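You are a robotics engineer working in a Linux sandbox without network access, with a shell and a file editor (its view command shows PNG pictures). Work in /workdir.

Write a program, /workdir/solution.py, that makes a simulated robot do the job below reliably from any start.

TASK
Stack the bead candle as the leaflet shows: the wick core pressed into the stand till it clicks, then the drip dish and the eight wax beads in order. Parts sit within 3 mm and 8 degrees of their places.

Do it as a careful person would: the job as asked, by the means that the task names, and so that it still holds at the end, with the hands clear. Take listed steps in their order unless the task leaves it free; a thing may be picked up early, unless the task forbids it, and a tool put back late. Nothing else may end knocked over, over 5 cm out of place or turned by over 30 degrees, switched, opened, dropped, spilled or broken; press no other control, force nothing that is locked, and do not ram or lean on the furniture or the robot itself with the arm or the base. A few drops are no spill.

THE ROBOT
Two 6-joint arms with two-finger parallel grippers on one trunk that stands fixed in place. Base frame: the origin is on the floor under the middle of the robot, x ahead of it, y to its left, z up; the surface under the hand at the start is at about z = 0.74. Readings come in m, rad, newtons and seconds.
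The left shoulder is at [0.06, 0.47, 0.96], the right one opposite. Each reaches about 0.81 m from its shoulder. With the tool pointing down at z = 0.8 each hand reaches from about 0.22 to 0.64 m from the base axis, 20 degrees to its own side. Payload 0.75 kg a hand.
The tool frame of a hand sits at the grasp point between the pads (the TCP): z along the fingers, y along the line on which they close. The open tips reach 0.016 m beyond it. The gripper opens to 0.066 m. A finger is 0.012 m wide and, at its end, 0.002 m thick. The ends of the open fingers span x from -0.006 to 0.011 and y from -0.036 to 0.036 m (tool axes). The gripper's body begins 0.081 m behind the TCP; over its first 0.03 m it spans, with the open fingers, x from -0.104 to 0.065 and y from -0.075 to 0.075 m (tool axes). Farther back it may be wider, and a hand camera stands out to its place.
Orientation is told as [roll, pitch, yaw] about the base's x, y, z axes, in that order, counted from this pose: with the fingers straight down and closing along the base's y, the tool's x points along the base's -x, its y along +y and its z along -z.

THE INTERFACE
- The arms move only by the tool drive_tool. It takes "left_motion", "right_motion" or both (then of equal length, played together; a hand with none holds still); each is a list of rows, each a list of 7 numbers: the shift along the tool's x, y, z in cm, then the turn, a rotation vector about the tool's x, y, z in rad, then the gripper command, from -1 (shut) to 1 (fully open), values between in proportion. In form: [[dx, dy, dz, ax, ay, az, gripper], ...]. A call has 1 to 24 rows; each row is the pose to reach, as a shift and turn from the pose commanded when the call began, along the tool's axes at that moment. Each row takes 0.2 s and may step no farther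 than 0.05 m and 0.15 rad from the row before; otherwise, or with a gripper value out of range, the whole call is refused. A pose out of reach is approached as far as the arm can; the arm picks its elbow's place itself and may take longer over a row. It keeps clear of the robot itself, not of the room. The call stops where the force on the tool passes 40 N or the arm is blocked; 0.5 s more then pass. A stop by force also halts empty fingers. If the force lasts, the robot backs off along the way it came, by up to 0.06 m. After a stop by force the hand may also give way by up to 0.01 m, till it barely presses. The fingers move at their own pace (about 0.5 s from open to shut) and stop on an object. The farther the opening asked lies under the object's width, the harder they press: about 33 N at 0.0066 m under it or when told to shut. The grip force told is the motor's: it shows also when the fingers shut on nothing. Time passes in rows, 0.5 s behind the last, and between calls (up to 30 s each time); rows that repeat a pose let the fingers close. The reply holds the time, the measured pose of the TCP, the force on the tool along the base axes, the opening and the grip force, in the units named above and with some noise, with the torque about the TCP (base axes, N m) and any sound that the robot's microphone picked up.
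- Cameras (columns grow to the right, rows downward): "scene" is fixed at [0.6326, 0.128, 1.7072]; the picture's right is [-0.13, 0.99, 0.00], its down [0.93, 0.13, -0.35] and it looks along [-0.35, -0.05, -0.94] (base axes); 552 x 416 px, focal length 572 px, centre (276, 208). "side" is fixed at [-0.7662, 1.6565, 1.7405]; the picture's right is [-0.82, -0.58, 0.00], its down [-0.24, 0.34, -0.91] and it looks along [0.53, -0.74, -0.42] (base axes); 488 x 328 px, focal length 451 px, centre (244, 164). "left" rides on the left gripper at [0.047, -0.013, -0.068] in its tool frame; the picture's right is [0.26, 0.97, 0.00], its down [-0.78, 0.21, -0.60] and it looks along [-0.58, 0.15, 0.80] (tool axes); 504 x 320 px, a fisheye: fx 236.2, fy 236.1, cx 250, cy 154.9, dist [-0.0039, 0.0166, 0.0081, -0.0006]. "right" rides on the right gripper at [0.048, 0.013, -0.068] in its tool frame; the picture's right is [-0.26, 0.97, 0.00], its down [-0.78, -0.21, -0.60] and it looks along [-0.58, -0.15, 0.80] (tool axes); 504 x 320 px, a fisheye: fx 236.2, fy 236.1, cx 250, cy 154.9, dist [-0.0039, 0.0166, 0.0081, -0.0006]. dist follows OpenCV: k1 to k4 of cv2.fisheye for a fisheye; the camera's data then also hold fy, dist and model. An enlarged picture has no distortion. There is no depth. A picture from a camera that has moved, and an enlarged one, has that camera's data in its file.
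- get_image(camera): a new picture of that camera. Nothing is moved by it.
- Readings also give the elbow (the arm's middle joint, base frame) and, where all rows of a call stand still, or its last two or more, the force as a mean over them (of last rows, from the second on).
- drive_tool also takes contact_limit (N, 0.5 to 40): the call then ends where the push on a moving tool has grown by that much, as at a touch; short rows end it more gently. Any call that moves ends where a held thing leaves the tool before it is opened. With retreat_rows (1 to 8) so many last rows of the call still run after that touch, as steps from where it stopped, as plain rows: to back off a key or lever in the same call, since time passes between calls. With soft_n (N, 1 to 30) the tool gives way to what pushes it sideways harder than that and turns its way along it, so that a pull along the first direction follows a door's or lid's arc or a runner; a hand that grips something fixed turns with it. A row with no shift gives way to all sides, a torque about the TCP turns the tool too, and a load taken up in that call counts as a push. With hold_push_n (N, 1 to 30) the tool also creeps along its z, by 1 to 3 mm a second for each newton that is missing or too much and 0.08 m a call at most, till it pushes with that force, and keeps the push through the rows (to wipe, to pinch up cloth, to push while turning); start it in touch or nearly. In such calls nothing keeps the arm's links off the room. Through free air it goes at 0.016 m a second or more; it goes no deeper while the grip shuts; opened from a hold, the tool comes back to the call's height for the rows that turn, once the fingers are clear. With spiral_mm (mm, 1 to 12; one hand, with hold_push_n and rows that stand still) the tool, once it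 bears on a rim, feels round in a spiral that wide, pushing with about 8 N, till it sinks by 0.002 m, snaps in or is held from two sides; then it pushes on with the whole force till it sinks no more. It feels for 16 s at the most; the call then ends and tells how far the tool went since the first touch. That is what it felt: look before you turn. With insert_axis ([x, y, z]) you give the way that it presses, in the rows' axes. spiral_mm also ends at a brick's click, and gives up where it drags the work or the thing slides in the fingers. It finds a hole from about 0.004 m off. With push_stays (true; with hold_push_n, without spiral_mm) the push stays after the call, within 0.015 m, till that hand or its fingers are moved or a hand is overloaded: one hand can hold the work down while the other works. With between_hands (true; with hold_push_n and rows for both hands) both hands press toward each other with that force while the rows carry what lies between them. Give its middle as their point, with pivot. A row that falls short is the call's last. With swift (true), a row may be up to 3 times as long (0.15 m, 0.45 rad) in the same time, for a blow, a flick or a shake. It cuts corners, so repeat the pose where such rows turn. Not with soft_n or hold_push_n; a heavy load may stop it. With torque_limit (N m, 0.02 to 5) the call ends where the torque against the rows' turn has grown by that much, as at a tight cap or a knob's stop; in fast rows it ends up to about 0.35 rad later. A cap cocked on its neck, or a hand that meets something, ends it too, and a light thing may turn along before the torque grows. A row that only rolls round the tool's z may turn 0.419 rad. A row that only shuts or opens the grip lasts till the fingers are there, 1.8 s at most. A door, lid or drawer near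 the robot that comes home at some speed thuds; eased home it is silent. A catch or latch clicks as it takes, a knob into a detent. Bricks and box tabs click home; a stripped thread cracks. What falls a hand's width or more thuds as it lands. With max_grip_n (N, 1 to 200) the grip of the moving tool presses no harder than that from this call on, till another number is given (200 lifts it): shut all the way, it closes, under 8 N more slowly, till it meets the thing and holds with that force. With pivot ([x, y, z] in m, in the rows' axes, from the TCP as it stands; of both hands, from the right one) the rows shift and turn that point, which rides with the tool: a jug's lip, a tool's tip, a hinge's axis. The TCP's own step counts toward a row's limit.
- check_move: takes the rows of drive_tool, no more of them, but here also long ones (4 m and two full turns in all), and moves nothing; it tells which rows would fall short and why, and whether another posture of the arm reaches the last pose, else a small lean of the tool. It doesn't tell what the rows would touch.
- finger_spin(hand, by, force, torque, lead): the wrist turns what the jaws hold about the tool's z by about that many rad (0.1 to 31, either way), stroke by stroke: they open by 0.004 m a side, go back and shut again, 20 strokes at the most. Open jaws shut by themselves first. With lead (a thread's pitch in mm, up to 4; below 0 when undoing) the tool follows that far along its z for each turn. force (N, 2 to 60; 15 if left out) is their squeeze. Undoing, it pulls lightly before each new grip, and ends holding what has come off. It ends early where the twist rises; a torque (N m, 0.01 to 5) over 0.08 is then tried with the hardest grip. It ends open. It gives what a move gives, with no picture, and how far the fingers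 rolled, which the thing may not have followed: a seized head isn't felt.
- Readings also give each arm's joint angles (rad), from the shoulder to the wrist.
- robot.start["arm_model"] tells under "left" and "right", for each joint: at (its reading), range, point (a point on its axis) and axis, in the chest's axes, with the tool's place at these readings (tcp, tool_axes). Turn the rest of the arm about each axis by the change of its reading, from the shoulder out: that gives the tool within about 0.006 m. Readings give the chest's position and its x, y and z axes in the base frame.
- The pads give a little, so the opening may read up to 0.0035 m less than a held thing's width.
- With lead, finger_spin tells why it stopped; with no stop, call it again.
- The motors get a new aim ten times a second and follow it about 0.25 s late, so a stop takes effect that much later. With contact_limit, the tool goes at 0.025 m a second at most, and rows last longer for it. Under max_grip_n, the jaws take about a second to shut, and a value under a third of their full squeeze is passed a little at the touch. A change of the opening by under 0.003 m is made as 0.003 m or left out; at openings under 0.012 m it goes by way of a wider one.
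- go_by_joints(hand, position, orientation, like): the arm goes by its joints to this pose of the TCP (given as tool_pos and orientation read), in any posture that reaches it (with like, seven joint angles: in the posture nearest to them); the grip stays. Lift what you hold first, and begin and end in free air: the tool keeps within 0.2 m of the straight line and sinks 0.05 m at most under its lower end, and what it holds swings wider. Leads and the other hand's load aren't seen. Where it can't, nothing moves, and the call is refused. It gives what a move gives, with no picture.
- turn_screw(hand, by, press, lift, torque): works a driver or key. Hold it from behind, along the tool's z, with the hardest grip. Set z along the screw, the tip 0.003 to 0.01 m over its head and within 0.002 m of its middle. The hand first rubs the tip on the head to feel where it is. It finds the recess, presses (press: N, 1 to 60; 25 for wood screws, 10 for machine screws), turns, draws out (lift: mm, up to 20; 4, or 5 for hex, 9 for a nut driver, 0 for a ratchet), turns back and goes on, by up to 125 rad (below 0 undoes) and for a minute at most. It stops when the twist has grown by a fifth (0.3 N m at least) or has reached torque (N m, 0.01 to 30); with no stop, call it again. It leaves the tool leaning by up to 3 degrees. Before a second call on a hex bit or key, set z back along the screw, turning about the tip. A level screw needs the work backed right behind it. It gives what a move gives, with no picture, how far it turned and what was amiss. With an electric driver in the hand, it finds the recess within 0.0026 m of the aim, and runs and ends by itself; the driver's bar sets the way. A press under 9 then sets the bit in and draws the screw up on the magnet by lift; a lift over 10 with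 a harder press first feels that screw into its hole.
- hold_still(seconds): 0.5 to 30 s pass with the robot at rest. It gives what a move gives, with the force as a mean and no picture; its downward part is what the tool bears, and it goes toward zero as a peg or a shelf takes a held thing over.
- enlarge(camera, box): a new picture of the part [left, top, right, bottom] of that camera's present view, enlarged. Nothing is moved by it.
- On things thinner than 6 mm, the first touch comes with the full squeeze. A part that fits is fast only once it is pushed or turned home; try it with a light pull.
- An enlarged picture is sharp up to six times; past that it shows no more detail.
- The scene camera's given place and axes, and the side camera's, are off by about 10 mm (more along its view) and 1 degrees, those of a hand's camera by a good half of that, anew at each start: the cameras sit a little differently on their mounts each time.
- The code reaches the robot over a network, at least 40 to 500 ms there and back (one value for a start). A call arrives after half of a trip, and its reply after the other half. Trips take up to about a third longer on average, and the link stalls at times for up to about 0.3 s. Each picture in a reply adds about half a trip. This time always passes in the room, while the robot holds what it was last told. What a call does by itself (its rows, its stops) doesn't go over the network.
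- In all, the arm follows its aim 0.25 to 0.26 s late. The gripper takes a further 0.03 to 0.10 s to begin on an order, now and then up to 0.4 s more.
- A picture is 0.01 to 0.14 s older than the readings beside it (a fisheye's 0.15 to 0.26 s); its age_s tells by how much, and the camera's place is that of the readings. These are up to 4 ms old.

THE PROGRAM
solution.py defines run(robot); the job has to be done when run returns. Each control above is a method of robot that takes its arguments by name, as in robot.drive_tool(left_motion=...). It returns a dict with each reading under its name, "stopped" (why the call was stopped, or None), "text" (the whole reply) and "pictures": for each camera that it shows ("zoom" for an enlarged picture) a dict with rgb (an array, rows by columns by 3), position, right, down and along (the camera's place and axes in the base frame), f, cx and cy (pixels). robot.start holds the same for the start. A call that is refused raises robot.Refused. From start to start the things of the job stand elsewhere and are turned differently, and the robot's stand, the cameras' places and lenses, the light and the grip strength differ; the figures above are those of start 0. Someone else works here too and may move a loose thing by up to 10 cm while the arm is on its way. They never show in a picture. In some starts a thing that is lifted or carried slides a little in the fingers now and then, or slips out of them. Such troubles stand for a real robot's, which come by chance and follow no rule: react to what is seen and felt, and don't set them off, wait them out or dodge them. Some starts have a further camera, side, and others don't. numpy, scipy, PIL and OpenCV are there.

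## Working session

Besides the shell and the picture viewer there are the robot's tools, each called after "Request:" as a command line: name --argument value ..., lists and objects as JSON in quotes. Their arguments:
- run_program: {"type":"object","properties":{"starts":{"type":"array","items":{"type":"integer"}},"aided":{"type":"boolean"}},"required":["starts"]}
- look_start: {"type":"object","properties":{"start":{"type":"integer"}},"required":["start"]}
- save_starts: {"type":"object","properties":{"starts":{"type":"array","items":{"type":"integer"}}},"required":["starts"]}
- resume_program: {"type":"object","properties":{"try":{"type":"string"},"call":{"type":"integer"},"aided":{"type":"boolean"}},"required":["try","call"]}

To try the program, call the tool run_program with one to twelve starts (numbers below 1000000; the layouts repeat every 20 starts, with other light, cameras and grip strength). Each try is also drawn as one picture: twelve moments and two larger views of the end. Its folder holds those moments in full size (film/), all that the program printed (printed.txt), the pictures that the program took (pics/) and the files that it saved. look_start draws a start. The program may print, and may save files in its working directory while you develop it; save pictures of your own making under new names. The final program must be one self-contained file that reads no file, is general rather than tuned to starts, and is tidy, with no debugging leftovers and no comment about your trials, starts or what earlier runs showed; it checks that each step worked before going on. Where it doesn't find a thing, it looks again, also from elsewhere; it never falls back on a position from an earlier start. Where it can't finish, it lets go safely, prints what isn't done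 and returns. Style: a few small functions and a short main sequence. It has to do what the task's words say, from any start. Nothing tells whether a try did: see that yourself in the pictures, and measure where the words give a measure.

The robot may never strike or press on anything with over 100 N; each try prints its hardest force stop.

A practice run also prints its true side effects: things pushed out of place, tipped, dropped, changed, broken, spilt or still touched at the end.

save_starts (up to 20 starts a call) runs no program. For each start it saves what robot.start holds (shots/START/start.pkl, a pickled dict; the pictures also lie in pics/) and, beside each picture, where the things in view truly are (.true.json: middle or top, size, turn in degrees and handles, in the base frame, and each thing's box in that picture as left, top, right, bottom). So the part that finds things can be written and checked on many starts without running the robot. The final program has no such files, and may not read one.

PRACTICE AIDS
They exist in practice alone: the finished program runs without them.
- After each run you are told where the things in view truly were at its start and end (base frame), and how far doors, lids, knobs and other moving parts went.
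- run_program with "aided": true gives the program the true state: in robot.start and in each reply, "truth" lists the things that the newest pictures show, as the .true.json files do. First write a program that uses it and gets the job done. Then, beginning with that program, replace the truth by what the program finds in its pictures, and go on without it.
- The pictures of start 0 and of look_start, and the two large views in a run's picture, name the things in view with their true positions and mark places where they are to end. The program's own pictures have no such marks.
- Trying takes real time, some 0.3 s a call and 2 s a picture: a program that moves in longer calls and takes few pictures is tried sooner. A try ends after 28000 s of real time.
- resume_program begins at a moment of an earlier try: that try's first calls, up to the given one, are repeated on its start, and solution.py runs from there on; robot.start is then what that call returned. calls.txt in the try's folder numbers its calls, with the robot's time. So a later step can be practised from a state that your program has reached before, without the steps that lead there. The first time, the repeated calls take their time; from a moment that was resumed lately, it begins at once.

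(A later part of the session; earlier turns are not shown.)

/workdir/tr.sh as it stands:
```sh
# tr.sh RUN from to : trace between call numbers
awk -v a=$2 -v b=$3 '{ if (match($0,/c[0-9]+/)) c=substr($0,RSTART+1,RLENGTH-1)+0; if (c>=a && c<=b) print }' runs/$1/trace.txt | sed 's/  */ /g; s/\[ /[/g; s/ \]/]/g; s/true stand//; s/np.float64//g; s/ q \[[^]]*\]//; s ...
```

Request:
run_program --starts '[14,11,24,27]' --aided true

```text
start 14: the program ran to its end; ended at 669 s after 481 calls; force stops 0; side effects: none; picture: runs/013_start14/film.png
truly, at the start (base frame, m): iron candle stand middle [0.391, 0.139, 0.757], turned -95.0 degrees; drip dish middle [0.444, 0.038, 0.753], turned 3.0 degrees; fluted wax bead middle [0.428, 0.25, 0.757], turned -155.0 degrees; flat wax bead middle [0.325, 0.27, 0.754], turned -46.0 degrees; round wax bead middle [0.344, -0.239, 0.751], turned -10.0 degrees; six-sided wax bead middle [0.307, 0.478, 0.753], turned 1.0 degrees; drum wax bead middle [0.439, -0.042, 0.756], turned 153.0 degrees; flower wax bead middle [0.303, 0.373, 0.753], turned 70.0 degrees; cone wax bead middle [0.371, 0.042, 0.755], turned 65.0 degrees; small wax bead middle [0.444, 0.353, 0.755], turned 89.0 degrees; wick core middle [0.44, -0.16, 0.825], turned 90.0 degrees; core board middle [0.395, -0.085, 0.755], turned -90.0 degrees; bead candle leaflet middle [0.62, 0.079, 0.873], turned -94.0 degrees; bead board middle [0.396, 0.352, 0.744], turned -91.0 degrees
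truly, at the end (base frame, m): iron candle stand middle [0.391, 0.139, 0.757], turned -95.0 degrees; drip dish middle [0.441, 0.038, 0.752], turned 1.0 degrees; fluted wax bead middle [0.428, 0.25, 0.757], turned -155.0 degrees; flat wax bead middle [0.325, 0.27, 0.754], turned -46.0 degrees; round wax bead middle [0.344, -0.239, 0.751], turned -10.0 degrees; six-sided wax bead middle [0.307, 0.478, 0.753], turned 1.0 degrees; drum wax bead middle [0.455, -0.046, 0.756], turned 141.0 degrees; flower wax bead middle [0.303, 0.373, 0.753], turned 70.0 degrees; cone wax bead middle [0.367, 0.042, 0.754], turned 59.0 degrees; small wax bead middle [0.444, 0.353, 0.755], turned 89.0 degrees; wick core middle [0.391, 0.139, 0.832], turned -64.0 degrees; bead board middle [0.396, 0.352, 0.744], turned -91.0 degrees; teal t-shirt middle [0.573, 0.684, 0.79], its own corners (two of the hem, then the upper outer ends) [[0.673, 0.641, 0.746], [0.64, 0.659, 0.745], [0.67, 0.724, 0.775], [0.67, 0.709, 0.748]], the middle of its top edge [0.515, 0.706, 0.822], 12% lying open
c76 Trouble: the core is not in the fingers
c149 Trouble: the right arm fell short
c222 Trouble: the right arm fell short
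c284 Trouble: the right arm fell short
c357 Trouble: the right arm fell short
c482 enough
c482 end, 468 s

start 11: the program ran to its end; ended at 1433 s after 1321 calls; force stops 0; side effects: none; picture: runs/013_start11/film.png
truly, at the start (base frame, m): iron candle stand middle [0.336, 0.102, 0.757], turned -87.0 degrees; drip dish middle [0.305, -0.09, 0.754], turned 90.0 degrees; fluted wax bead middle [0.388, 0.238, 0.757], turned 86.0 degrees; flat wax bead middle [0.315, 0.426, 0.754], turned -101.0 degrees; round wax bead middle [0.379, -0.267, 0.753], turned 16.0 degrees; six-sided wax bead middle [0.284, 0.357, 0.756], turned 94.0 degrees; drum wax bead middle [0.41, -0.135, 0.756], turned -171.0 degrees; flower wax bead middle [0.313, 0.221, 0.754], turned -49.0 degrees; cone wax bead middle [0.273, -0.024, 0.758], turned 169.0 degrees; small wax bead middle [0.41, 0.432, 0.753], turned 159.0 degrees; wick core middle [0.39, -0.21, 0.825], turned 90.0 degrees; bead candle leaflet middle [0.595, 0.129, 0.873], turned -88.0 degrees; bead board middle [0.349, 0.317, 0.744], turned -94.0 degrees; core board middle [0.345, -0.135, 0.755], turned -90.0 degrees
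truly, at the end (base frame, m): iron candle stand middle [0.382, 0.055, 0.757], turned -96.0 degrees; drip dish middle [0.305, -0.09, 0.754], turned 90.0 degrees; fluted wax bead middle [0.388, 0.238, 0.757], turned 86.0 degrees; flat wax bead middle [0.315, 0.426, 0.754], turned -101.0 degrees; round wax bead middle [0.379, -0.268, 0.753], turned 17.0 degrees; six-sided wax bead middle [0.284, 0.357, 0.756], turned 94.0 degrees; drum wax bead middle [0.41, -0.136, 0.756], turned -171.0 degrees; flower wax bead middle [0.313, 0.221, 0.754], turned -49.0 degrees; cone wax bead middle [0.273, -0.024, 0.758], turned 169.0 degrees; small wax bead middle [0.41, 0.432, 0.753], turned 159.0 degrees; wick core middle [0.283, 0.05, 0.745], turned -154.0 degrees; bead board middle [0.349, 0.317, 0.744], turned -94.0 degrees; teal t-shirt middle [0.523, 0.634, 0.79], its own corners (two of the hem, then the upper outer ends) [[0.623, 0.591, 0.746], [0.59, 0.609, 0.745], [0.62, 0.674, 0.775], [0.62, 0.659, 0.748]], the middle of its top edge [0.465, 0.656, 0.822], 12% lying open; folded teal t-shirt middle [0.579, -0.479, 0.769], turned -89.0 degrees; washing basket middle [0.52, 0.64, 0.782], turned -90.0 degrees; folded teal t-shirt middle [0.596, -0.474, 0.749], turned -91.0 degrees
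c72 Trouble: the core is not in the fingers
c252 Trouble: the fallen core is not where it was
c429 Trouble: the fallen core is not where it was
c608 Trouble: the fallen core is not where it was
c785 Trouble: the fallen core is not where it was
c962 Trouble: the fallen core is not where it was
c1141 Trouble: the fallen core is not where it was
c1318 Trouble: the fallen core is not where it was
c1318 Not done: core, dish, fluted, flat, round, six-sided, drum, flower, cone, small
c1321 end, 1381 s

start 24: the program ran to its end; ended at 725 s after 638 calls; force stops 0; side effects: none; picture: runs/013_start24/film.png
truly, at the start (base frame, m): iron candle stand middle [0.349, 0.123, 0.757], turned -84.0 degrees; drip dish middle [0.326, -0.076, 0.754], turned -31.0 degrees; fluted wax bead middle [0.444, 0.25, 0.757], turned 39.0 degrees; flat wax bead middle [0.332, 0.246, 0.754], turned 178.0 degrees; round wax bead middle [0.297, -0.2, 0.755], turned -123.0 degrees; six-sided wax bead middle [0.36, 0.373, 0.756], turned -99.0 degrees; drum wax bead middle [0.463, -0.007, 0.756], turned 124.0 degrees; flower wax bead middle [0.4, 0.456, 0.754], turned -143.0 degrees; cone wax bead middle [0.309, 0.023, 0.758], turned 162.0 degrees; small wax bead middle [0.37, 0.311, 0.755], turned -64.0 degrees; wick core middle [0.44, -0.16, 0.825], turned 90.0 degrees; core board middle [0.395, -0.085, 0.755], turned -90.0 degrees; bead board middle [0.395, 0.355, 0.744], turned -90.0 degrees; bead candle leaflet middle [0.637, 0.163, 0.873], turned -83.0 degrees
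truly, at the end (base frame, m): iron candle stand middle [0.349, 0.123, 0.757], turned -84.0 degrees; drip dish middle [0.327, -0.077, 0.754], turned -31.0 degrees; fluted wax bead middle [0.444, 0.25, 0.757], turned 39.0 degrees; flat wax bead middle [0.332, 0.246, 0.754], turned 178.0 degrees; round wax bead middle [0.297, -0.199, 0.755], turned -121.0 degrees; six-sided wax bead middle [0.36, 0.373, 0.756], turned -99.0 degrees; drum wax bead middle [0.463, -0.007, 0.756], turned 124.0 degrees; flower wax bead middle [0.4, 0.456, 0.754], turned -143.0 degrees; cone wax bead middle [0.309, 0.022, 0.758], turned 162.0 degrees; small wax bead middle [0.37, 0.311, 0.755], turned -64.0 degrees; wick core middle [0.319, 0.049, 0.751], turned 29.0 degrees; bead board middle [0.395, 0.355, 0.744], turned -90.0 degrees; teal t-shirt middle [0.573, 0.684, 0.79], its own corners (two of the hem, then the upper outer ends) [[0.673, 0.641, 0.746], [0.64, 0.659, 0.745], [0.67, 0.724, 0.775], [0.67, 0.709, 0.748]], the middle of its top edge [0.515, 0.706, 0.822], 12% lying open
c73 Trouble: the core is not in the fingers
c156 Trouble: the left hand cannot get at the fallen core
c240 Trouble: the fallen core is not where it was
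c313 Trouble: the left hand cannot get at the fallen core
c396 Trouble: the fallen core is not where it was
c479 Trouble: the fallen core is not where it was
c558 Trouble: the left hand cannot get at the fallen core
c635 Trouble: the left hand cannot get at the fallen core
c635 Not done: core, dish, fluted, flat, round, six-sided, drum, flower, cone, small
c638 end, 613 s

start 27: the program ran to its end; ended at 850 s after 793 calls; force stops 0; side effects: none; picture: runs/013_start27/film.png
truly, at the start (base frame, m): iron candle stand middle [0.482, 0.093, 0.757], turned -16.0 degrees; drip dish middle [0.376, -0.032, 0.754], turned 26.0 degrees; fluted wax bead middle [0.47, 0.227, 0.757], turned 88.0 degrees; flat wax bead middle [0.432, 0.422, 0.753], turned 25.0 degrees; round wax bead middle [0.367, -0.164, 0.76], turned 43.0 degrees; six-sided wax bead middle [0.387, 0.351, 0.756], turned 88.0 degrees; drum wax bead middle [0.44, -0.109, 0.756], turned -168.0 degrees; flower wax bead middle [0.351, 0.264, 0.754], turned -33.0 degrees; cone wax bead middle [0.449, -0.046, 0.758], turned 100.0 degrees; small wax bead middle [0.444, 0.288, 0.755], turned -141.0 degrees; wick core middle [0.471, -0.191, 0.825], turned 100.0 degrees; bead board middle [0.427, 0.304, 0.744], turned -92.0 degrees; core board middle [0.414, -0.125, 0.755], turned -80.0 degrees; bead candle leaflet middle [0.69, 0.1, 0.873], turned -98.0 degrees
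truly, at the end (base frame, m): iron candle stand middle [0.482, 0.093, 0.757], turned -16.0 degrees; drip dish middle [0.376, -0.032, 0.754], turned 26.0 degrees; fluted wax bead middle [0.47, 0.227, 0.757], turned 88.0 degrees; flat wax bead middle [0.432, 0.422, 0.753], turned 25.0 degrees; round wax bead middle [0.366, -0.164, 0.76], turned 43.0 degrees; six-sided wax bead middle [0.387, 0.351, 0.756], turned 88.0 degrees; drum wax bead middle [0.439, -0.109, 0.756], turned -168.0 degrees; flower wax bead middle [0.351, 0.264, 0.754], turned -33.0 degrees; cone wax bead middle [0.448, -0.046, 0.758], turned 100.0 degrees; small wax bead middle [0.444, 0.288, 0.755], turned -141.0 degrees; wick core middle [0.474, -0.01, 0.758], turned 168.0 degrees; bead board middle [0.427, 0.304, 0.744], turned -92.0 degrees
c71 Trouble: the core is not in the fingers
c156 Trouble: the fallen core is not where it was
c234 Trouble: the fallen core is not where it was
c316 Trouble: the fallen core is not where it was
c520 Trouble: the fallen core is not where it was
c600 Trouble: the fallen core is not where it was
c693 Trouble: the fingers did not get round the fallen core
c791 Trouble: the fingers did not get round the fallen core
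c791 Not done: core, dish, fluted, flat, round, six-sided, drum, flower, cone, small
c793 end, 760 s
```

```bash
cd /workdir && for s in 14 11 24 27; do echo S$s; sh tr.sh 013_start$s 95 160 | grep "fallen core 0.[3-9]\|fit core 0.[4-9]\|Grasp\|>>>\|out of reach" | cut -c1-170 | head -14; done
```

```text
S14
 #27 c115 fit fallen core 0.81 at [374.9 -81.5 750.5] d [-1.3 12.3 0.5] ax [4.4 57.1] | err [-12.3 6.3 -1.5] tilt 90
 #28 c115 fit fallen core 0.81 at [374.9 -81.5 750.5] d [-1.3 12.3 0.5] ax [4.4 57.1] | err [-12.3 6.3 -1.5] tilt 90
 -> Grasp(cost=(3.678961305179267), lean=58, spin=(2.3736477827122884))
 -> Grasp(cost=(3.12148637743981), lean=67, spin=(0.5585053606381855))
 #29 c118 fit fallen core 0.75 at [381.4 -89.1 751.6] d [-0.3 -2.9 1.4] ax [2.8 57.2] | err [-8. -1.2 -1.3] tilt 90
 #30 c118 fit fallen core 0.77 at [381.8 -86.3 751.] d [0.7 -0.1 -0.4] ax [3.2 57.2] | err [-7. 1.6 -3.1] tilt 90
 -> Grasp(cost=(4.3851837543435215), lean=67, spin=(0.4188790204786391))
 #31 c122 fit fallen core 0.78 at [382.7 -87.6 756.3] d [1.5 -1.3 4.6] ax [3.5 57.2] | err [-5.6 0.3 1.5] tilt 90
 #32 c131 fit fallen core 0.78 at [382.5 -86.3 757.5] d [-0. 1.2 0.5] ax [3.7 57.2] | err [-5.6 1.5 2.] tilt 90
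 #33 c136 fit fallen core 0.78 at [382.4 -86.1 757.6] d [-0.1 0.2 0.1] ax [3.7 57.2] | err [-5.7 1.7 2.1] tilt 90
 #34 c140 fit fallen core 0.78 at [382.4 -86.1 757.6] d [-0. 0. -0.] ax [3.7 57.2] | err [-5.7 1.8 2.1] tilt 90
 !c149 drive_tool ["right hand out of reach, approached as far as the arm can: row 15 (row 15: the arm can't take that pose from this posture; short by 0.004 m and 0.035 
>>> Trouble: the right arm fell short
S11
 #28 c110 fit fallen core 0.43 at [437.4 -35. 720.4] d [7.8 -20.9 -31.8] ax [-57.3 0.2] | err [78.4 -84.8 -24.8] tilt 90
 #30 c111 fit fallen core 0.35 at [477.2 -27.5 789.9] d [-20.8 -9.3 38.1] ax [-57.3 0.2] | err [118.2 -77.2 45.1] tilt 90
 #31 c112 fit fallen core 0.34 at [393.1 -497. 762.7] d [18.4 27. 11.2] ax [1. 57.3] | err [111.4 -471. 18.2] tilt 90
 #32 c112 fit fallen core 0.36 at [394.2 -387.1 755.7] d [17.7 -16.7 4.1] ax [-0.3 -57.3] | err [110.7 -513.1 11.1] tilt 90
 #33 c113 fit fallen core 0.37 at [182.8 308.7 728.3] d [-28.7 14.7 -22.6] ax [0.4 57.3] | err [-99.7 334.7 -15.6] tilt 90
 #34 c113 fit fallen core 0.41 at [186.9 282.9 747.9] d [-25.1 -11.1 -3.6] ax [0.1 57.3] | err [-96. 308.9 3.4] tilt 90
 #45 c138 fit fallen core 0.30 at [245.7 -16.5 748.] d [-2.7 -20.1 0.7] ax [57.3 -1.] | err [38.7 -67.9 2.2] tilt 90
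 #46 c140 fit fallen core 0.37 at [318.4 -521.3 771.9] d [2.6 4.6 26.9] ax [-2.9 57.2] | err [31.7 -495.4 28.4] tilt 90
 #47 c140 fit fallen core 0.37 at [318.4 -512. 781.2] d [2.2 13.9 34.1] ax [-3.1 57.2] | err [31.2 -486.1 35.7] tilt 90
S24
 #28 c111 fit fallen core 0.43 at [195.1 -222. 763.6] d [-11.6 -27.6 11.7] ax [1. -57.3] | err [-122.6 -347. 12.7] tilt 96
 #30 c112 fit fallen core 0.43 at [198.9 -324.3 769.5] d [-12.5 -14.4 17.5] ax [-1.1 57.3] | err [-121.5 -297.4 18.5] tilt 96
 #33 c114 fit fallen core 0.35 at [435.4 -452.2 722.2] d [9.7 -30.2 -31.3] ax [0.2 57.3] | err [116.8 -425.2 -30.3] tilt 96
 #34 c114 fit fallen core 0.35 at [435.4 -452.2 722.2] d [9.7 -30.2 -31.3] ax [0.2 57.3] | err [116.8 -425.2 -30.3] tilt 96
 #43 c137 fit fallen core 0.39 at [215. -237.1 774.3] d [-8.1 14.9 27.7] ax [-0.8 57.3] | err [-105. -210.1 23.8] tilt 96
 #45 c139 fit fallen core 0.48 at [183.1 -50. 730.4] d [-14.3 20.4 -13.4] ax [2. -57.2] | err [-133.3 -174.9 -17.4] tilt 96
 -> Grasp(cost=(26.308413805270796), lean=-90, spin=(2.3736477827122884))
 -> Grasp(cost=(41.9645954667393), lean=-90, spin=(-0.2792526803190927))
 #46 c146 fit fallen core 0.41 at [212.2 -55.7 739.1] d [27. -5.8 -8.5] ax [0.3 -57.3] | err [-106.4 -180.7 -9.2] tilt 96
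 #47 c146 fit fallen core 0.45 at [214.4 -203.8 776.4] d [27.4 -0.2 26.5] ax [-1. 57.3] | err [-105.9 -176.8 25.8] tilt 96
 #49 c150 fit fallen core 0.42 at [227.1 -446.2 744.2] d [-1.8 37.8 -4.5] ax [-0.6 57.3] | err [-92.7 -419.2 -8.4] tilt 96
 #50 c152 fit fallen core 0.48 at [426.3 -437.3 793.3] d [-21. 54.7 47.9] ax [-0.9 57.3] | err [106.1 -410.3 44.] tilt 96
 #51 c152 fit fallen core 0.52 at [443.6 -468.5 779.5] d [-8.6 23.2 36.3] ax [-4.6 57.] | err [118.5 -441.8 32.3] tilt 96
 #53 c154 fit fallen core 0.42 at [607.2 -132.4 788.1] d [-35.7 3.6 42.8] ax [-50.5 27.1] | err [221.3 -145.5 38.9] tilt 96
S27
 #27 c108 fit fallen core 0.44 at [169.3 217.4 773.4] d [10.6 -42.6 22.2] ax [1. 57.3] | err [-303.4 303.4 16.2] tilt 87
 #28 c108 fit fallen core 0.45 at [145.1 427.1 696.5] d [-16.2 13.5 -56.3] ax [-1. -57.3] | err [-330.2 361.1 -62.3] tilt 87
 #29 c109 fit fallen core 0.34 at [472.9 -524.2 772.5] d [18.5 -0.2 21.7] ax [1.2 57.3] | err [0.5 -438.2 15.7] tilt 87
 #30 c109 fit fallen core 0.35 at [476.5 -372.3 772.6] d [18.4 -1.9 18.4] ax [-1.5 -57.3] | err [0.5 -438.2 12.4] tilt 87
 #34 c111 fit fallen core 0.46 at [216.1 -427.6 728.4] d [-23.2 -15.6 -24.5] ax [0.6 57.3] | err [-257.1 -341.6 -30.5] tilt 87
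 #42 c134 fit fallen core 0.48 at [560.6 308. 741.8] d [23.5 17.7 -7.1] ax [5.2 57.1] | err [93.5 393.7 -16.6] tilt 87
 #43 c134 fit fallen core 0.41 at [525.2 425. 755.7] d [-20.2 -18.6 5.8] ax [-1. -57.3] | err [49.9 359. -3.7] tilt 87
 #44 c136 fit fallen core 0.56 at [516.3 -357.9 735.5] d [8.2 -40.4 -10.5] ax [57.3 1.1] | err [118.2 -346.4 -20.] tilt 87
 #45 c136 fit fallen core 0.59 at [650.8 -325.2 780.4] d [-10.7 -13.5 30.3] ax [-57.2 -3.2] | err [100.9 -319.5 20.8] tilt 87
 #46 c138 fit fallen core 0.37 at [570.1 134.1 764.8] d [26.7 9.7 13.3] ax [5. 57.] | err [102.7 219.7 3.8] tilt 87
 #47 c138 fit fallen core 0.33 at [590.5 284.6 770.6] d [24.9 8.5 22.9] ax [-11.6 -56.1] | err [101.1 220.1 13.3] tilt 87
 #48 c140 fit fallen core 0.65 at [610.1 156.2 738.6] d [17.2 3.3 -9.2] ax [8.4 56.7] | err [147.2 241.3 -18.7] tilt 87
 #49 c140 fit fallen core 0.60 at [587.7 151.9 762.1] d [-5.1 -1. 13.3] ax [8.5 56.7] | err [125. 237. 3.8] tilt 87
 -> Grasp(cost=(2.7331636770958645), lean=58, spin=(1.8151424220741028))
```

```bash
cd /workdir && ls && cat build.sh && wc -l src/*.py && cat src/a_geom.py src/b_fit.py
```

```text
__pycache__
build.sh
dev
pics
runs
shots
show.py
solution.py
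src
src_v2
start0
tr.sh
cd /workdir; if [ "$1" = final ]; then cat src/*.py > solution.py; else cat src/*.py $@ dev/dbg.py > solution.py; fi; python3 -m py_compile solution.py && wc solution.py
  192 src/a_geom.py
  100 src/b_fit.py
  153 src/c_camera.py
  262 src/d_hand.py
  158 src/e_table.py
  188 src/f_job.py
 1053 total
"""Stack the bead candle: press the wick core into the stand, then thread the dish and the eight beads.

The scene camera tells roughly where things lie. Each grasp and each insertion is then steered by the
hand's own camera, by fitting the known outline of a part to an enlarged picture.
"""
from collections import namedtuple
from contextlib import suppress
from itertools import product

import cv2
import numpy as np
from scipy import ndimage
from scipy.optimize import least_squares
from scipy.spatial.transform import Rotation

MM = 0.001
DEG = np.pi / 180
UP = np.array([0.0, 0.0, 1.0])
TABLE = 0.74
ORDER = ["dish", "fluted", "flat", "round", "six-sided", "drum", "flower", "cone", "small"]


class Trouble(Exception):
    """A step did not work."""


# ---------------------------------------------------------------- geometry

def unit(vector):
    return vector / (np.linalg.norm(vector, axis=-1, keepdims=True) + 1e-12)


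def turn(vector):
    return Rotation.from_rotvec(vector).as_matrix()


def turn_vector(matrix):
    return Rotation.from_matrix(matrix).as_rotvec()


def angle_between(a, b):
    return np.arccos(np.clip(unit(a) @ unit(b), -1, 1))


def level_distance(a, b):
    return np.linalg.norm((a - b)[..., :2], axis=-1)


def swing(a, b):
    """The smallest turn that takes direction a to direction b."""
    return turn(unit(np.cross(a, b)) * angle_between(a, b))


def attitude(heading, lean):
    """Tool axes with the fingers leaning from straight down toward a compass heading."""
    return turn(heading * UP) @ turn([0, -lean, 0]) @ np.diag([-1.0, 1.0, -1.0])


class Pose(namedtuple("Pose", "place axes")):
    @property
    def axis(self):
        return self.axes[:, 2]

    def carry(self, points):
        return self.place + points @ self.axes.T

    def shifted(self, shift):
        return Pose(self.place + shift, self.axes)

    def along(self, distance):
        return self.shifted(self.axis * distance)

    def at_height(self, height):
        return self.shifted((height - self.place[2]) * UP)

    def turned(self, matrix, pivot):
        return Pose(pivot, matrix) @ self.shifted(-pivot)

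    def inverse(self):
        return Pose(-self.place @ self.axes, self.axes.T)

    def __matmul__(self, other):
        return Pose(self.carry(other.place), self.axes @ other.axes)


# ---------------------------------------------------------------- shapes

class Shape:
    """A turned part: a closed (radius, height) profile in mm, with lobes or flats round it.

    Its origin is the middle of its foot. Only edges at heights within span are looked for.
    """

    def __init__(self, profile, lobes=0, depth=0.0, span=(0, 200)):
        corners = np.array(profile, float) * MM
        self.radius, self.height = corners.max(0)
        self.widest_at = corners[corners[:, 0] > self.radius - 0.5 * MM, 1].mean()
        self.lobes, self.depth = lobes, depth
        solid = cv2.fillPoly(np.zeros((1000, 300), np.uint8), [np.int32(np.round(corners * 5000))], 1)
        self.solid = cv2.erode(solid, np.ones((3, 3)), borderValue=0)
        rings = np.vstack([np.linspace(a, b, int(np.linalg.norm(b - a) / (2.5 * MM)) + 2)[:-1]
                           for a, b in zip(corners, np.roll(corners, -1, 0))])
        angle = np.linspace(0, 2 * np.pi, 97)[:-1]
        radius = rings[:, :1] * self.waist(angle)
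        self.mesh = np.dstack([radius * np.cos(angle), radius * np.sin(angle), rings[:, 1:] + 0 * angle])
        self.steps = [np.roll(self.mesh, -1, axis) - self.mesh for axis in (0, 1)]
        self.normals = unit(np.cross(self.steps[1] + np.roll(self.steps[1], -1, 0), self.steps[0]))
        self.sharp = (self.normals * np.roll(self.normals, 1, 0)).sum(2) < 0.86
        self.wanted = abs(self.mesh[..., 2] / MM - np.mean(span)) <= np.ptp(span) / 2 + 0.01
        self.points = self.mesh[:, ::8][self.wanted[:, ::8]]
        self.middle = self.points.mean(0)

    def lowest(self, pose):
        return pose.carry(self.points)[:, 2].min()

    def waist(self, angle):
        if self.lobes == 6:
            return np.cos(np.pi / 6) / np.cos(angle % (np.pi / 3) - np.pi / 6)
        return 1 - self.depth * (1 - np.cos(self.lobes * angle)) / 2

    def edges(self, eye):
        """Middles and spans of the creases and outlines that are seen from eye."""
        facing = (self.normals * (eye - self.mesh)).sum(2) > 0
        below, beside = np.roll(facing, 1, 0), np.roll(facing, 1, 1)
        chosen = [self.wanted & (facing != beside), self.wanted & ((facing != below) | (self.sharp & facing))]
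        spans = np.vstack([step[mask] for step, mask in zip(self.steps, chosen)])
        points = np.vstack([self.mesh[mask] for mask in chosen]) + spans / 2
        seen = ~self.hides(points, eye)
        return points[seen], spans[seen]

    def hides(self, points, eye):
        way = points[:, None] + unit(eye - points)[:, None] * np.geomspace(MM, 0.1, 40)[:, None]
        x, y, z = way.transpose(2, 0, 1) * 5000
        radius = np.hypot(x, y) / self.waist(np.arctan2(y, x))
        return self.solid[np.clip(z + 0.5, 0, 999).astype(int), np.clip(radius + 0.5, 1, 299).astype(int)].any(1)


class Fingers:
    """The ends of the two fingers, as wedges; the origin is midway between their tips."""
    lobes = 0

    def __init__(self, opening):
        rims = ((0, 4.95, (0.1, 2.1), 0), (-3.3, 16.2, (4.1, 19.7), -40))
        wedge = np.array([(x + half * s, y, z) for x, half, ys, z in rims for y in ys for s in (-1, 1)]) * MM
        self.wedges = [(wedge + [0, opening / 2, 0]) * [1, side, 1] for side in (-1, 1)]
        self.points = np.vstack([wedge[:4] for wedge in self.wedges] + [[0, 0, -0.04]])
        self.middle = np.zeros(3)

    def edges(self, eye):
        lines = []
        for wedge in self.wedges:
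            rays = wedge - eye
            hull = cv2.convexHull(np.float32(rays[:, :2] / rays[:, 2:]), returnPoints=False).ravel()
            lines += [np.linspace(wedge[i], wedge[j], 31) for i, j in zip(hull, np.roll(hull, 1)) if min(i, j) < 4]
        spans = np.diff(lines, axis=1)
        return (np.array(lines)[:, 1:] - spans / 2).reshape(-1, 3), spans.reshape(-1, 3)


def bead(outside, lobes=0, depth=0.0):
    height = outside[-1][1]
    bore, mouth = np.array([5.35, 7.5]) / (np.cos(np.pi / 6) if lobes == 6 else 1)
    return Shape([(bore, 2), (mouth, 0), *outside, (mouth, height), (bore, height - 2)], lobes, depth)


def bevelled(radius, height, bevel):
    return [(radius - bevel, 0), (radius, bevel), (radius, height - bevel), (radius - bevel, height)]


CORE_LENGTH = 152 * MM
TAPER = [(5, 136.8), (2, 144), (1, 144), (1, 152), (0, 152)]
CORE_PROFILE = [(0, 0), (3.8, 0), (5, 2), *TAPER]
CORE_FOOT = Shape(CORE_PROFILE, span=(0, 30))
CORE_TIP = Shape(CORE_PROFILE, span=(110, 152))
STAND_PROFILE = [(0, 0), (55, 0), (55, 11), (17, 15.4), (12, 34), (7.7, 34), (5.2, 31.3), (5.2, 16), (0, 16)]
STAND = Shape(STAND_PROFILE)
SHAPES = {
    "stand": Shape(STAND_PROFILE, span=(0, 11)),
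    "core": Shape([(0, 0), (12.2, 0), (12.2, 22), (5, 22), *TAPER], span=(0, 70)),  # in its holder
    "fallen core": Shape(CORE_PROFILE),
    "dish": Shape([(6, 0), (28.6, 0), (29, 11), (27.3, 11), (27.5, 2.7), (6, 2.7)]),
    "fluted": bead(bevelled(25.5, 16, 2), 16, 0.034),
    "flat": bead([(21.5, 0), (23, 0.9), (23, 9.1), (21.5, 10)]),
    "round": bead([(10, 0), (14.2, 1.4), (16, 2.8), (18.5, 5.5), (19.6, 8.2), (20, 11),
                   (19.6, 13.8), (18.4, 16.5), (15.9, 19.2), (14, 20.6), (10, 22)]),
    "six-sided": bead(bevelled(26, 14, 1.5), 6),
    "drum": bead(bevelled(17, 14, 2.5)),
    "flower": bead(bevelled(22, 10, 1), 8, 0.077),
    "cone": bead([(19.2, 0), (20, 1), (20, 7.2), (17, 12.9), (12.5, 18)]),
    "small": bead(bevelled(14, 12, 2)),
}


# ---------------------------------------------------------------- fitting shapes to pictures

class View:
    """A picture and the pose of the camera that took it."""

    def __init__(self, picture, camera):
        self.rgb, self.camera, self.fisheye = picture["rgb"], camera, "dist" in picture
        self.f, self.centre = picture["f"], np.array([picture["cx"], picture["cy"]]) - 0.5
        self.size = np.array(self.rgb.shape[1::-1])
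        log = np.log(self.rgb.astype(np.float32) + 12)
        self.tones = cv2.GaussianBlur(2 * log - 1.4 * log.mean(2, keepdims=True), (0, 0), 1.2)

    def pixels(self, points):
        local = (points - self.camera.place) @ self.camera.axes
        if self.fisheye:
            return self.centre + self.f * unit(local[..., :2]) * np.arccos(unit(local)[..., 2:])
        return self.centre + self.f * local[..., :2] / np.maximum(local[..., 2:], MM)

    def outline(self, shape, pose):
        """Points on the shape's edges, with their pixels, normals and lengths in the picture."""
        points, spans = shape.edges(pose.inverse().carry(self.camera.place))
        along = self.pixels(pose.carry(points + spans / 2)) - self.pixels(pose.carry(points - spans / 2))
        points = pose.carry(points)
        return points, self.pixels(points), unit(along)[:, ::-1] * [1, -1], np.linalg.norm(along, axis=1)


def sample(image, pixels):
    return cv2.remap(image, pixels.astype(np.float32), None, cv2.INTER_LINEAR, borderMode=cv2.BORDER_REPLICATE)


def slide(view, shape, poses, slack, shrink=3):
    """Each pose slid across the picture, by up to slack, to where its edges match; best first."""
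    small = cv2.resize(view.tones, None, fx=1 / shrink, fy=1 / shrink, interpolation=cv2.INTER_AREA)
    slope = (cv2.Scharr(small, -1, 1, 0) + 1j * cv2.Scharr(small, -1, 0, 1)) / 32
    field = (slope ** 2).sum(2) / ((abs(slope) ** 2).sum(2) + 0.03 ** 2)
    field = cv2.GaussianBlur(np.dstack([field.real, field.imag]).astype(np.float32), (0, 0), 0.8)
    found = []
    for pose in poses:
        points, pixels, normals, lengths = view.outline(shape, pose)
        metres = shrink * ((points.mean(0) - view.camera.place) @ view.camera.axis) / view.f
        reach = int(slack / metres) + 1
        cells = np.round((pixels + 0.5) / shrink - 0.5).astype(int)
        near = ((cells > -reach) & (cells < view.size / shrink + reach)).all(1)
        if not near.any():
            continue
        low = cells[near].min(0)
        size = cells[near].max(0) - low + 1
        votes = (lengths * (normals @ [1, 1j]) ** 2)[near] / lengths[near].sum()
        stencil = np.zeros((size[1], size[0], 2), np.float32)
        np.add.at(stencil, tuple((cells[near] - low).T[::-1]), np.c_[votes.real, votes.imag])
        window = cv2.warpAffine(field, np.c_[np.eye(2), reach - low], (size + 2 * reach).tolist())
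        _, score, _, spot = cv2.minMaxLoc(cv2.matchTemplate(window, stencil, cv2.TM_CCORR))
        found.append((score, pose.shifted(view.camera.axes[:, :2] @ (np.array(spot) - reach) * metres)))
    return [pose for _, pose in sorted(found, key=lambda entry: -entry[0])]


def edge_gaps(image, pixels, normals, width):
    """How far along each normal the likeliest edge lies, and how clear it is (0 to 1)."""
    offsets = np.arange(-int(2 * width) - 2, int(2 * width) + 3)
    spots = pixels[:, None] + offsets[:, None] * normals[:, None]
    aside = 2 * normals[:, None, ::-1] * [1, -1]
    strips = [sample(image, spots + k * aside) for k in (-1, 0, 1)]
    across = np.linalg.norm(np.gradient(sum(strips) / 3, axis=1), axis=2)
    along = np.linalg.norm(strips[2] - strips[0], axis=2)[:, 1:-1] / 4
    before, here, after = across[:, :-2], across[:, 1:-1], across[:, 2:]
    gaps = offsets[1:-1] + np.clip(0.5 * (after - before) / np.maximum(2 * here - before - after, 1e-9), -1, 1)
    clear = (here >= before) * (here > after) * here / (here + 3 * along + 0.012) * np.exp(-0.5 * (gaps / width) ** 2)
    best = np.arange(len(pixels)), clear.argmax(1)
    return gaps[best], clear[best]


def refine(view, shape, pose, stiffness):
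    """Pull the shape's edges onto the picture's; stiffness resists turning. Gives the match (0 to 1) and the pose."""
    first = pose.axes
    prior = np.repeat([1e5, stiffness], 3)
    for width in (6, 5, 4, 3, 2.5, 2, 1.5, 1.5, 1.5):
        points, pixels, normals, lengths = view.outline(shape, pose)
        lengths = lengths * ((pixels > 3) & (pixels < view.size - 4)).all(1)
        gaps, clear = edge_gaps(view.tones, pixels, normals, width)
        middle = points.mean(0)
        moves = [*np.eye(3), *(np.cross(axis, points - middle) for axis in np.eye(3))]
        rates = np.array([((view.pixels(points + 1e-5 * move) - pixels) * normals).sum(1) * 1e5 for move in moves])
        weighted = rates * lengths * clear
        pull = prior * np.r_[0, 0, 0, turn_vector(first @ pose.axes.T)]
        step = np.linalg.solve(weighted @ rates.T + np.diag(prior), weighted @ gaps + pull)
        pose = pose.turned(turn(step[3:]), middle).shifted(step[:3])
    return (clear @ lengths) / (lengths.sum() + 20), pose


def fit(view, shape, guesses, slack, stiffness=100.0):
    """The match and pose of the shape in the view, within about slack of one of the guesses."""
    ray = guesses[0].carry(shape.middle) - view.camera.place
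    steps = int(min(slack, 0.025) / np.linalg.norm(ray) / 0.03 + 0.3)
    spins = np.arange(0, 360 / shape.lobes, 11.5) * DEG if shape.lobes else [0]
    poses = [Pose(guess.place + ray * 0.03 * step, guess.axes @ turn(spin * UP))
             for guess in guesses for step in range(-steps, steps + 1) for spin in spins]
    fits = [refine(view, shape, pose, stiffness) for pose in slide(view, shape, poses, slack)[:5]]
    return max(fits, key=lambda entry: entry[0], default=(0.0, guesses[0]))
```

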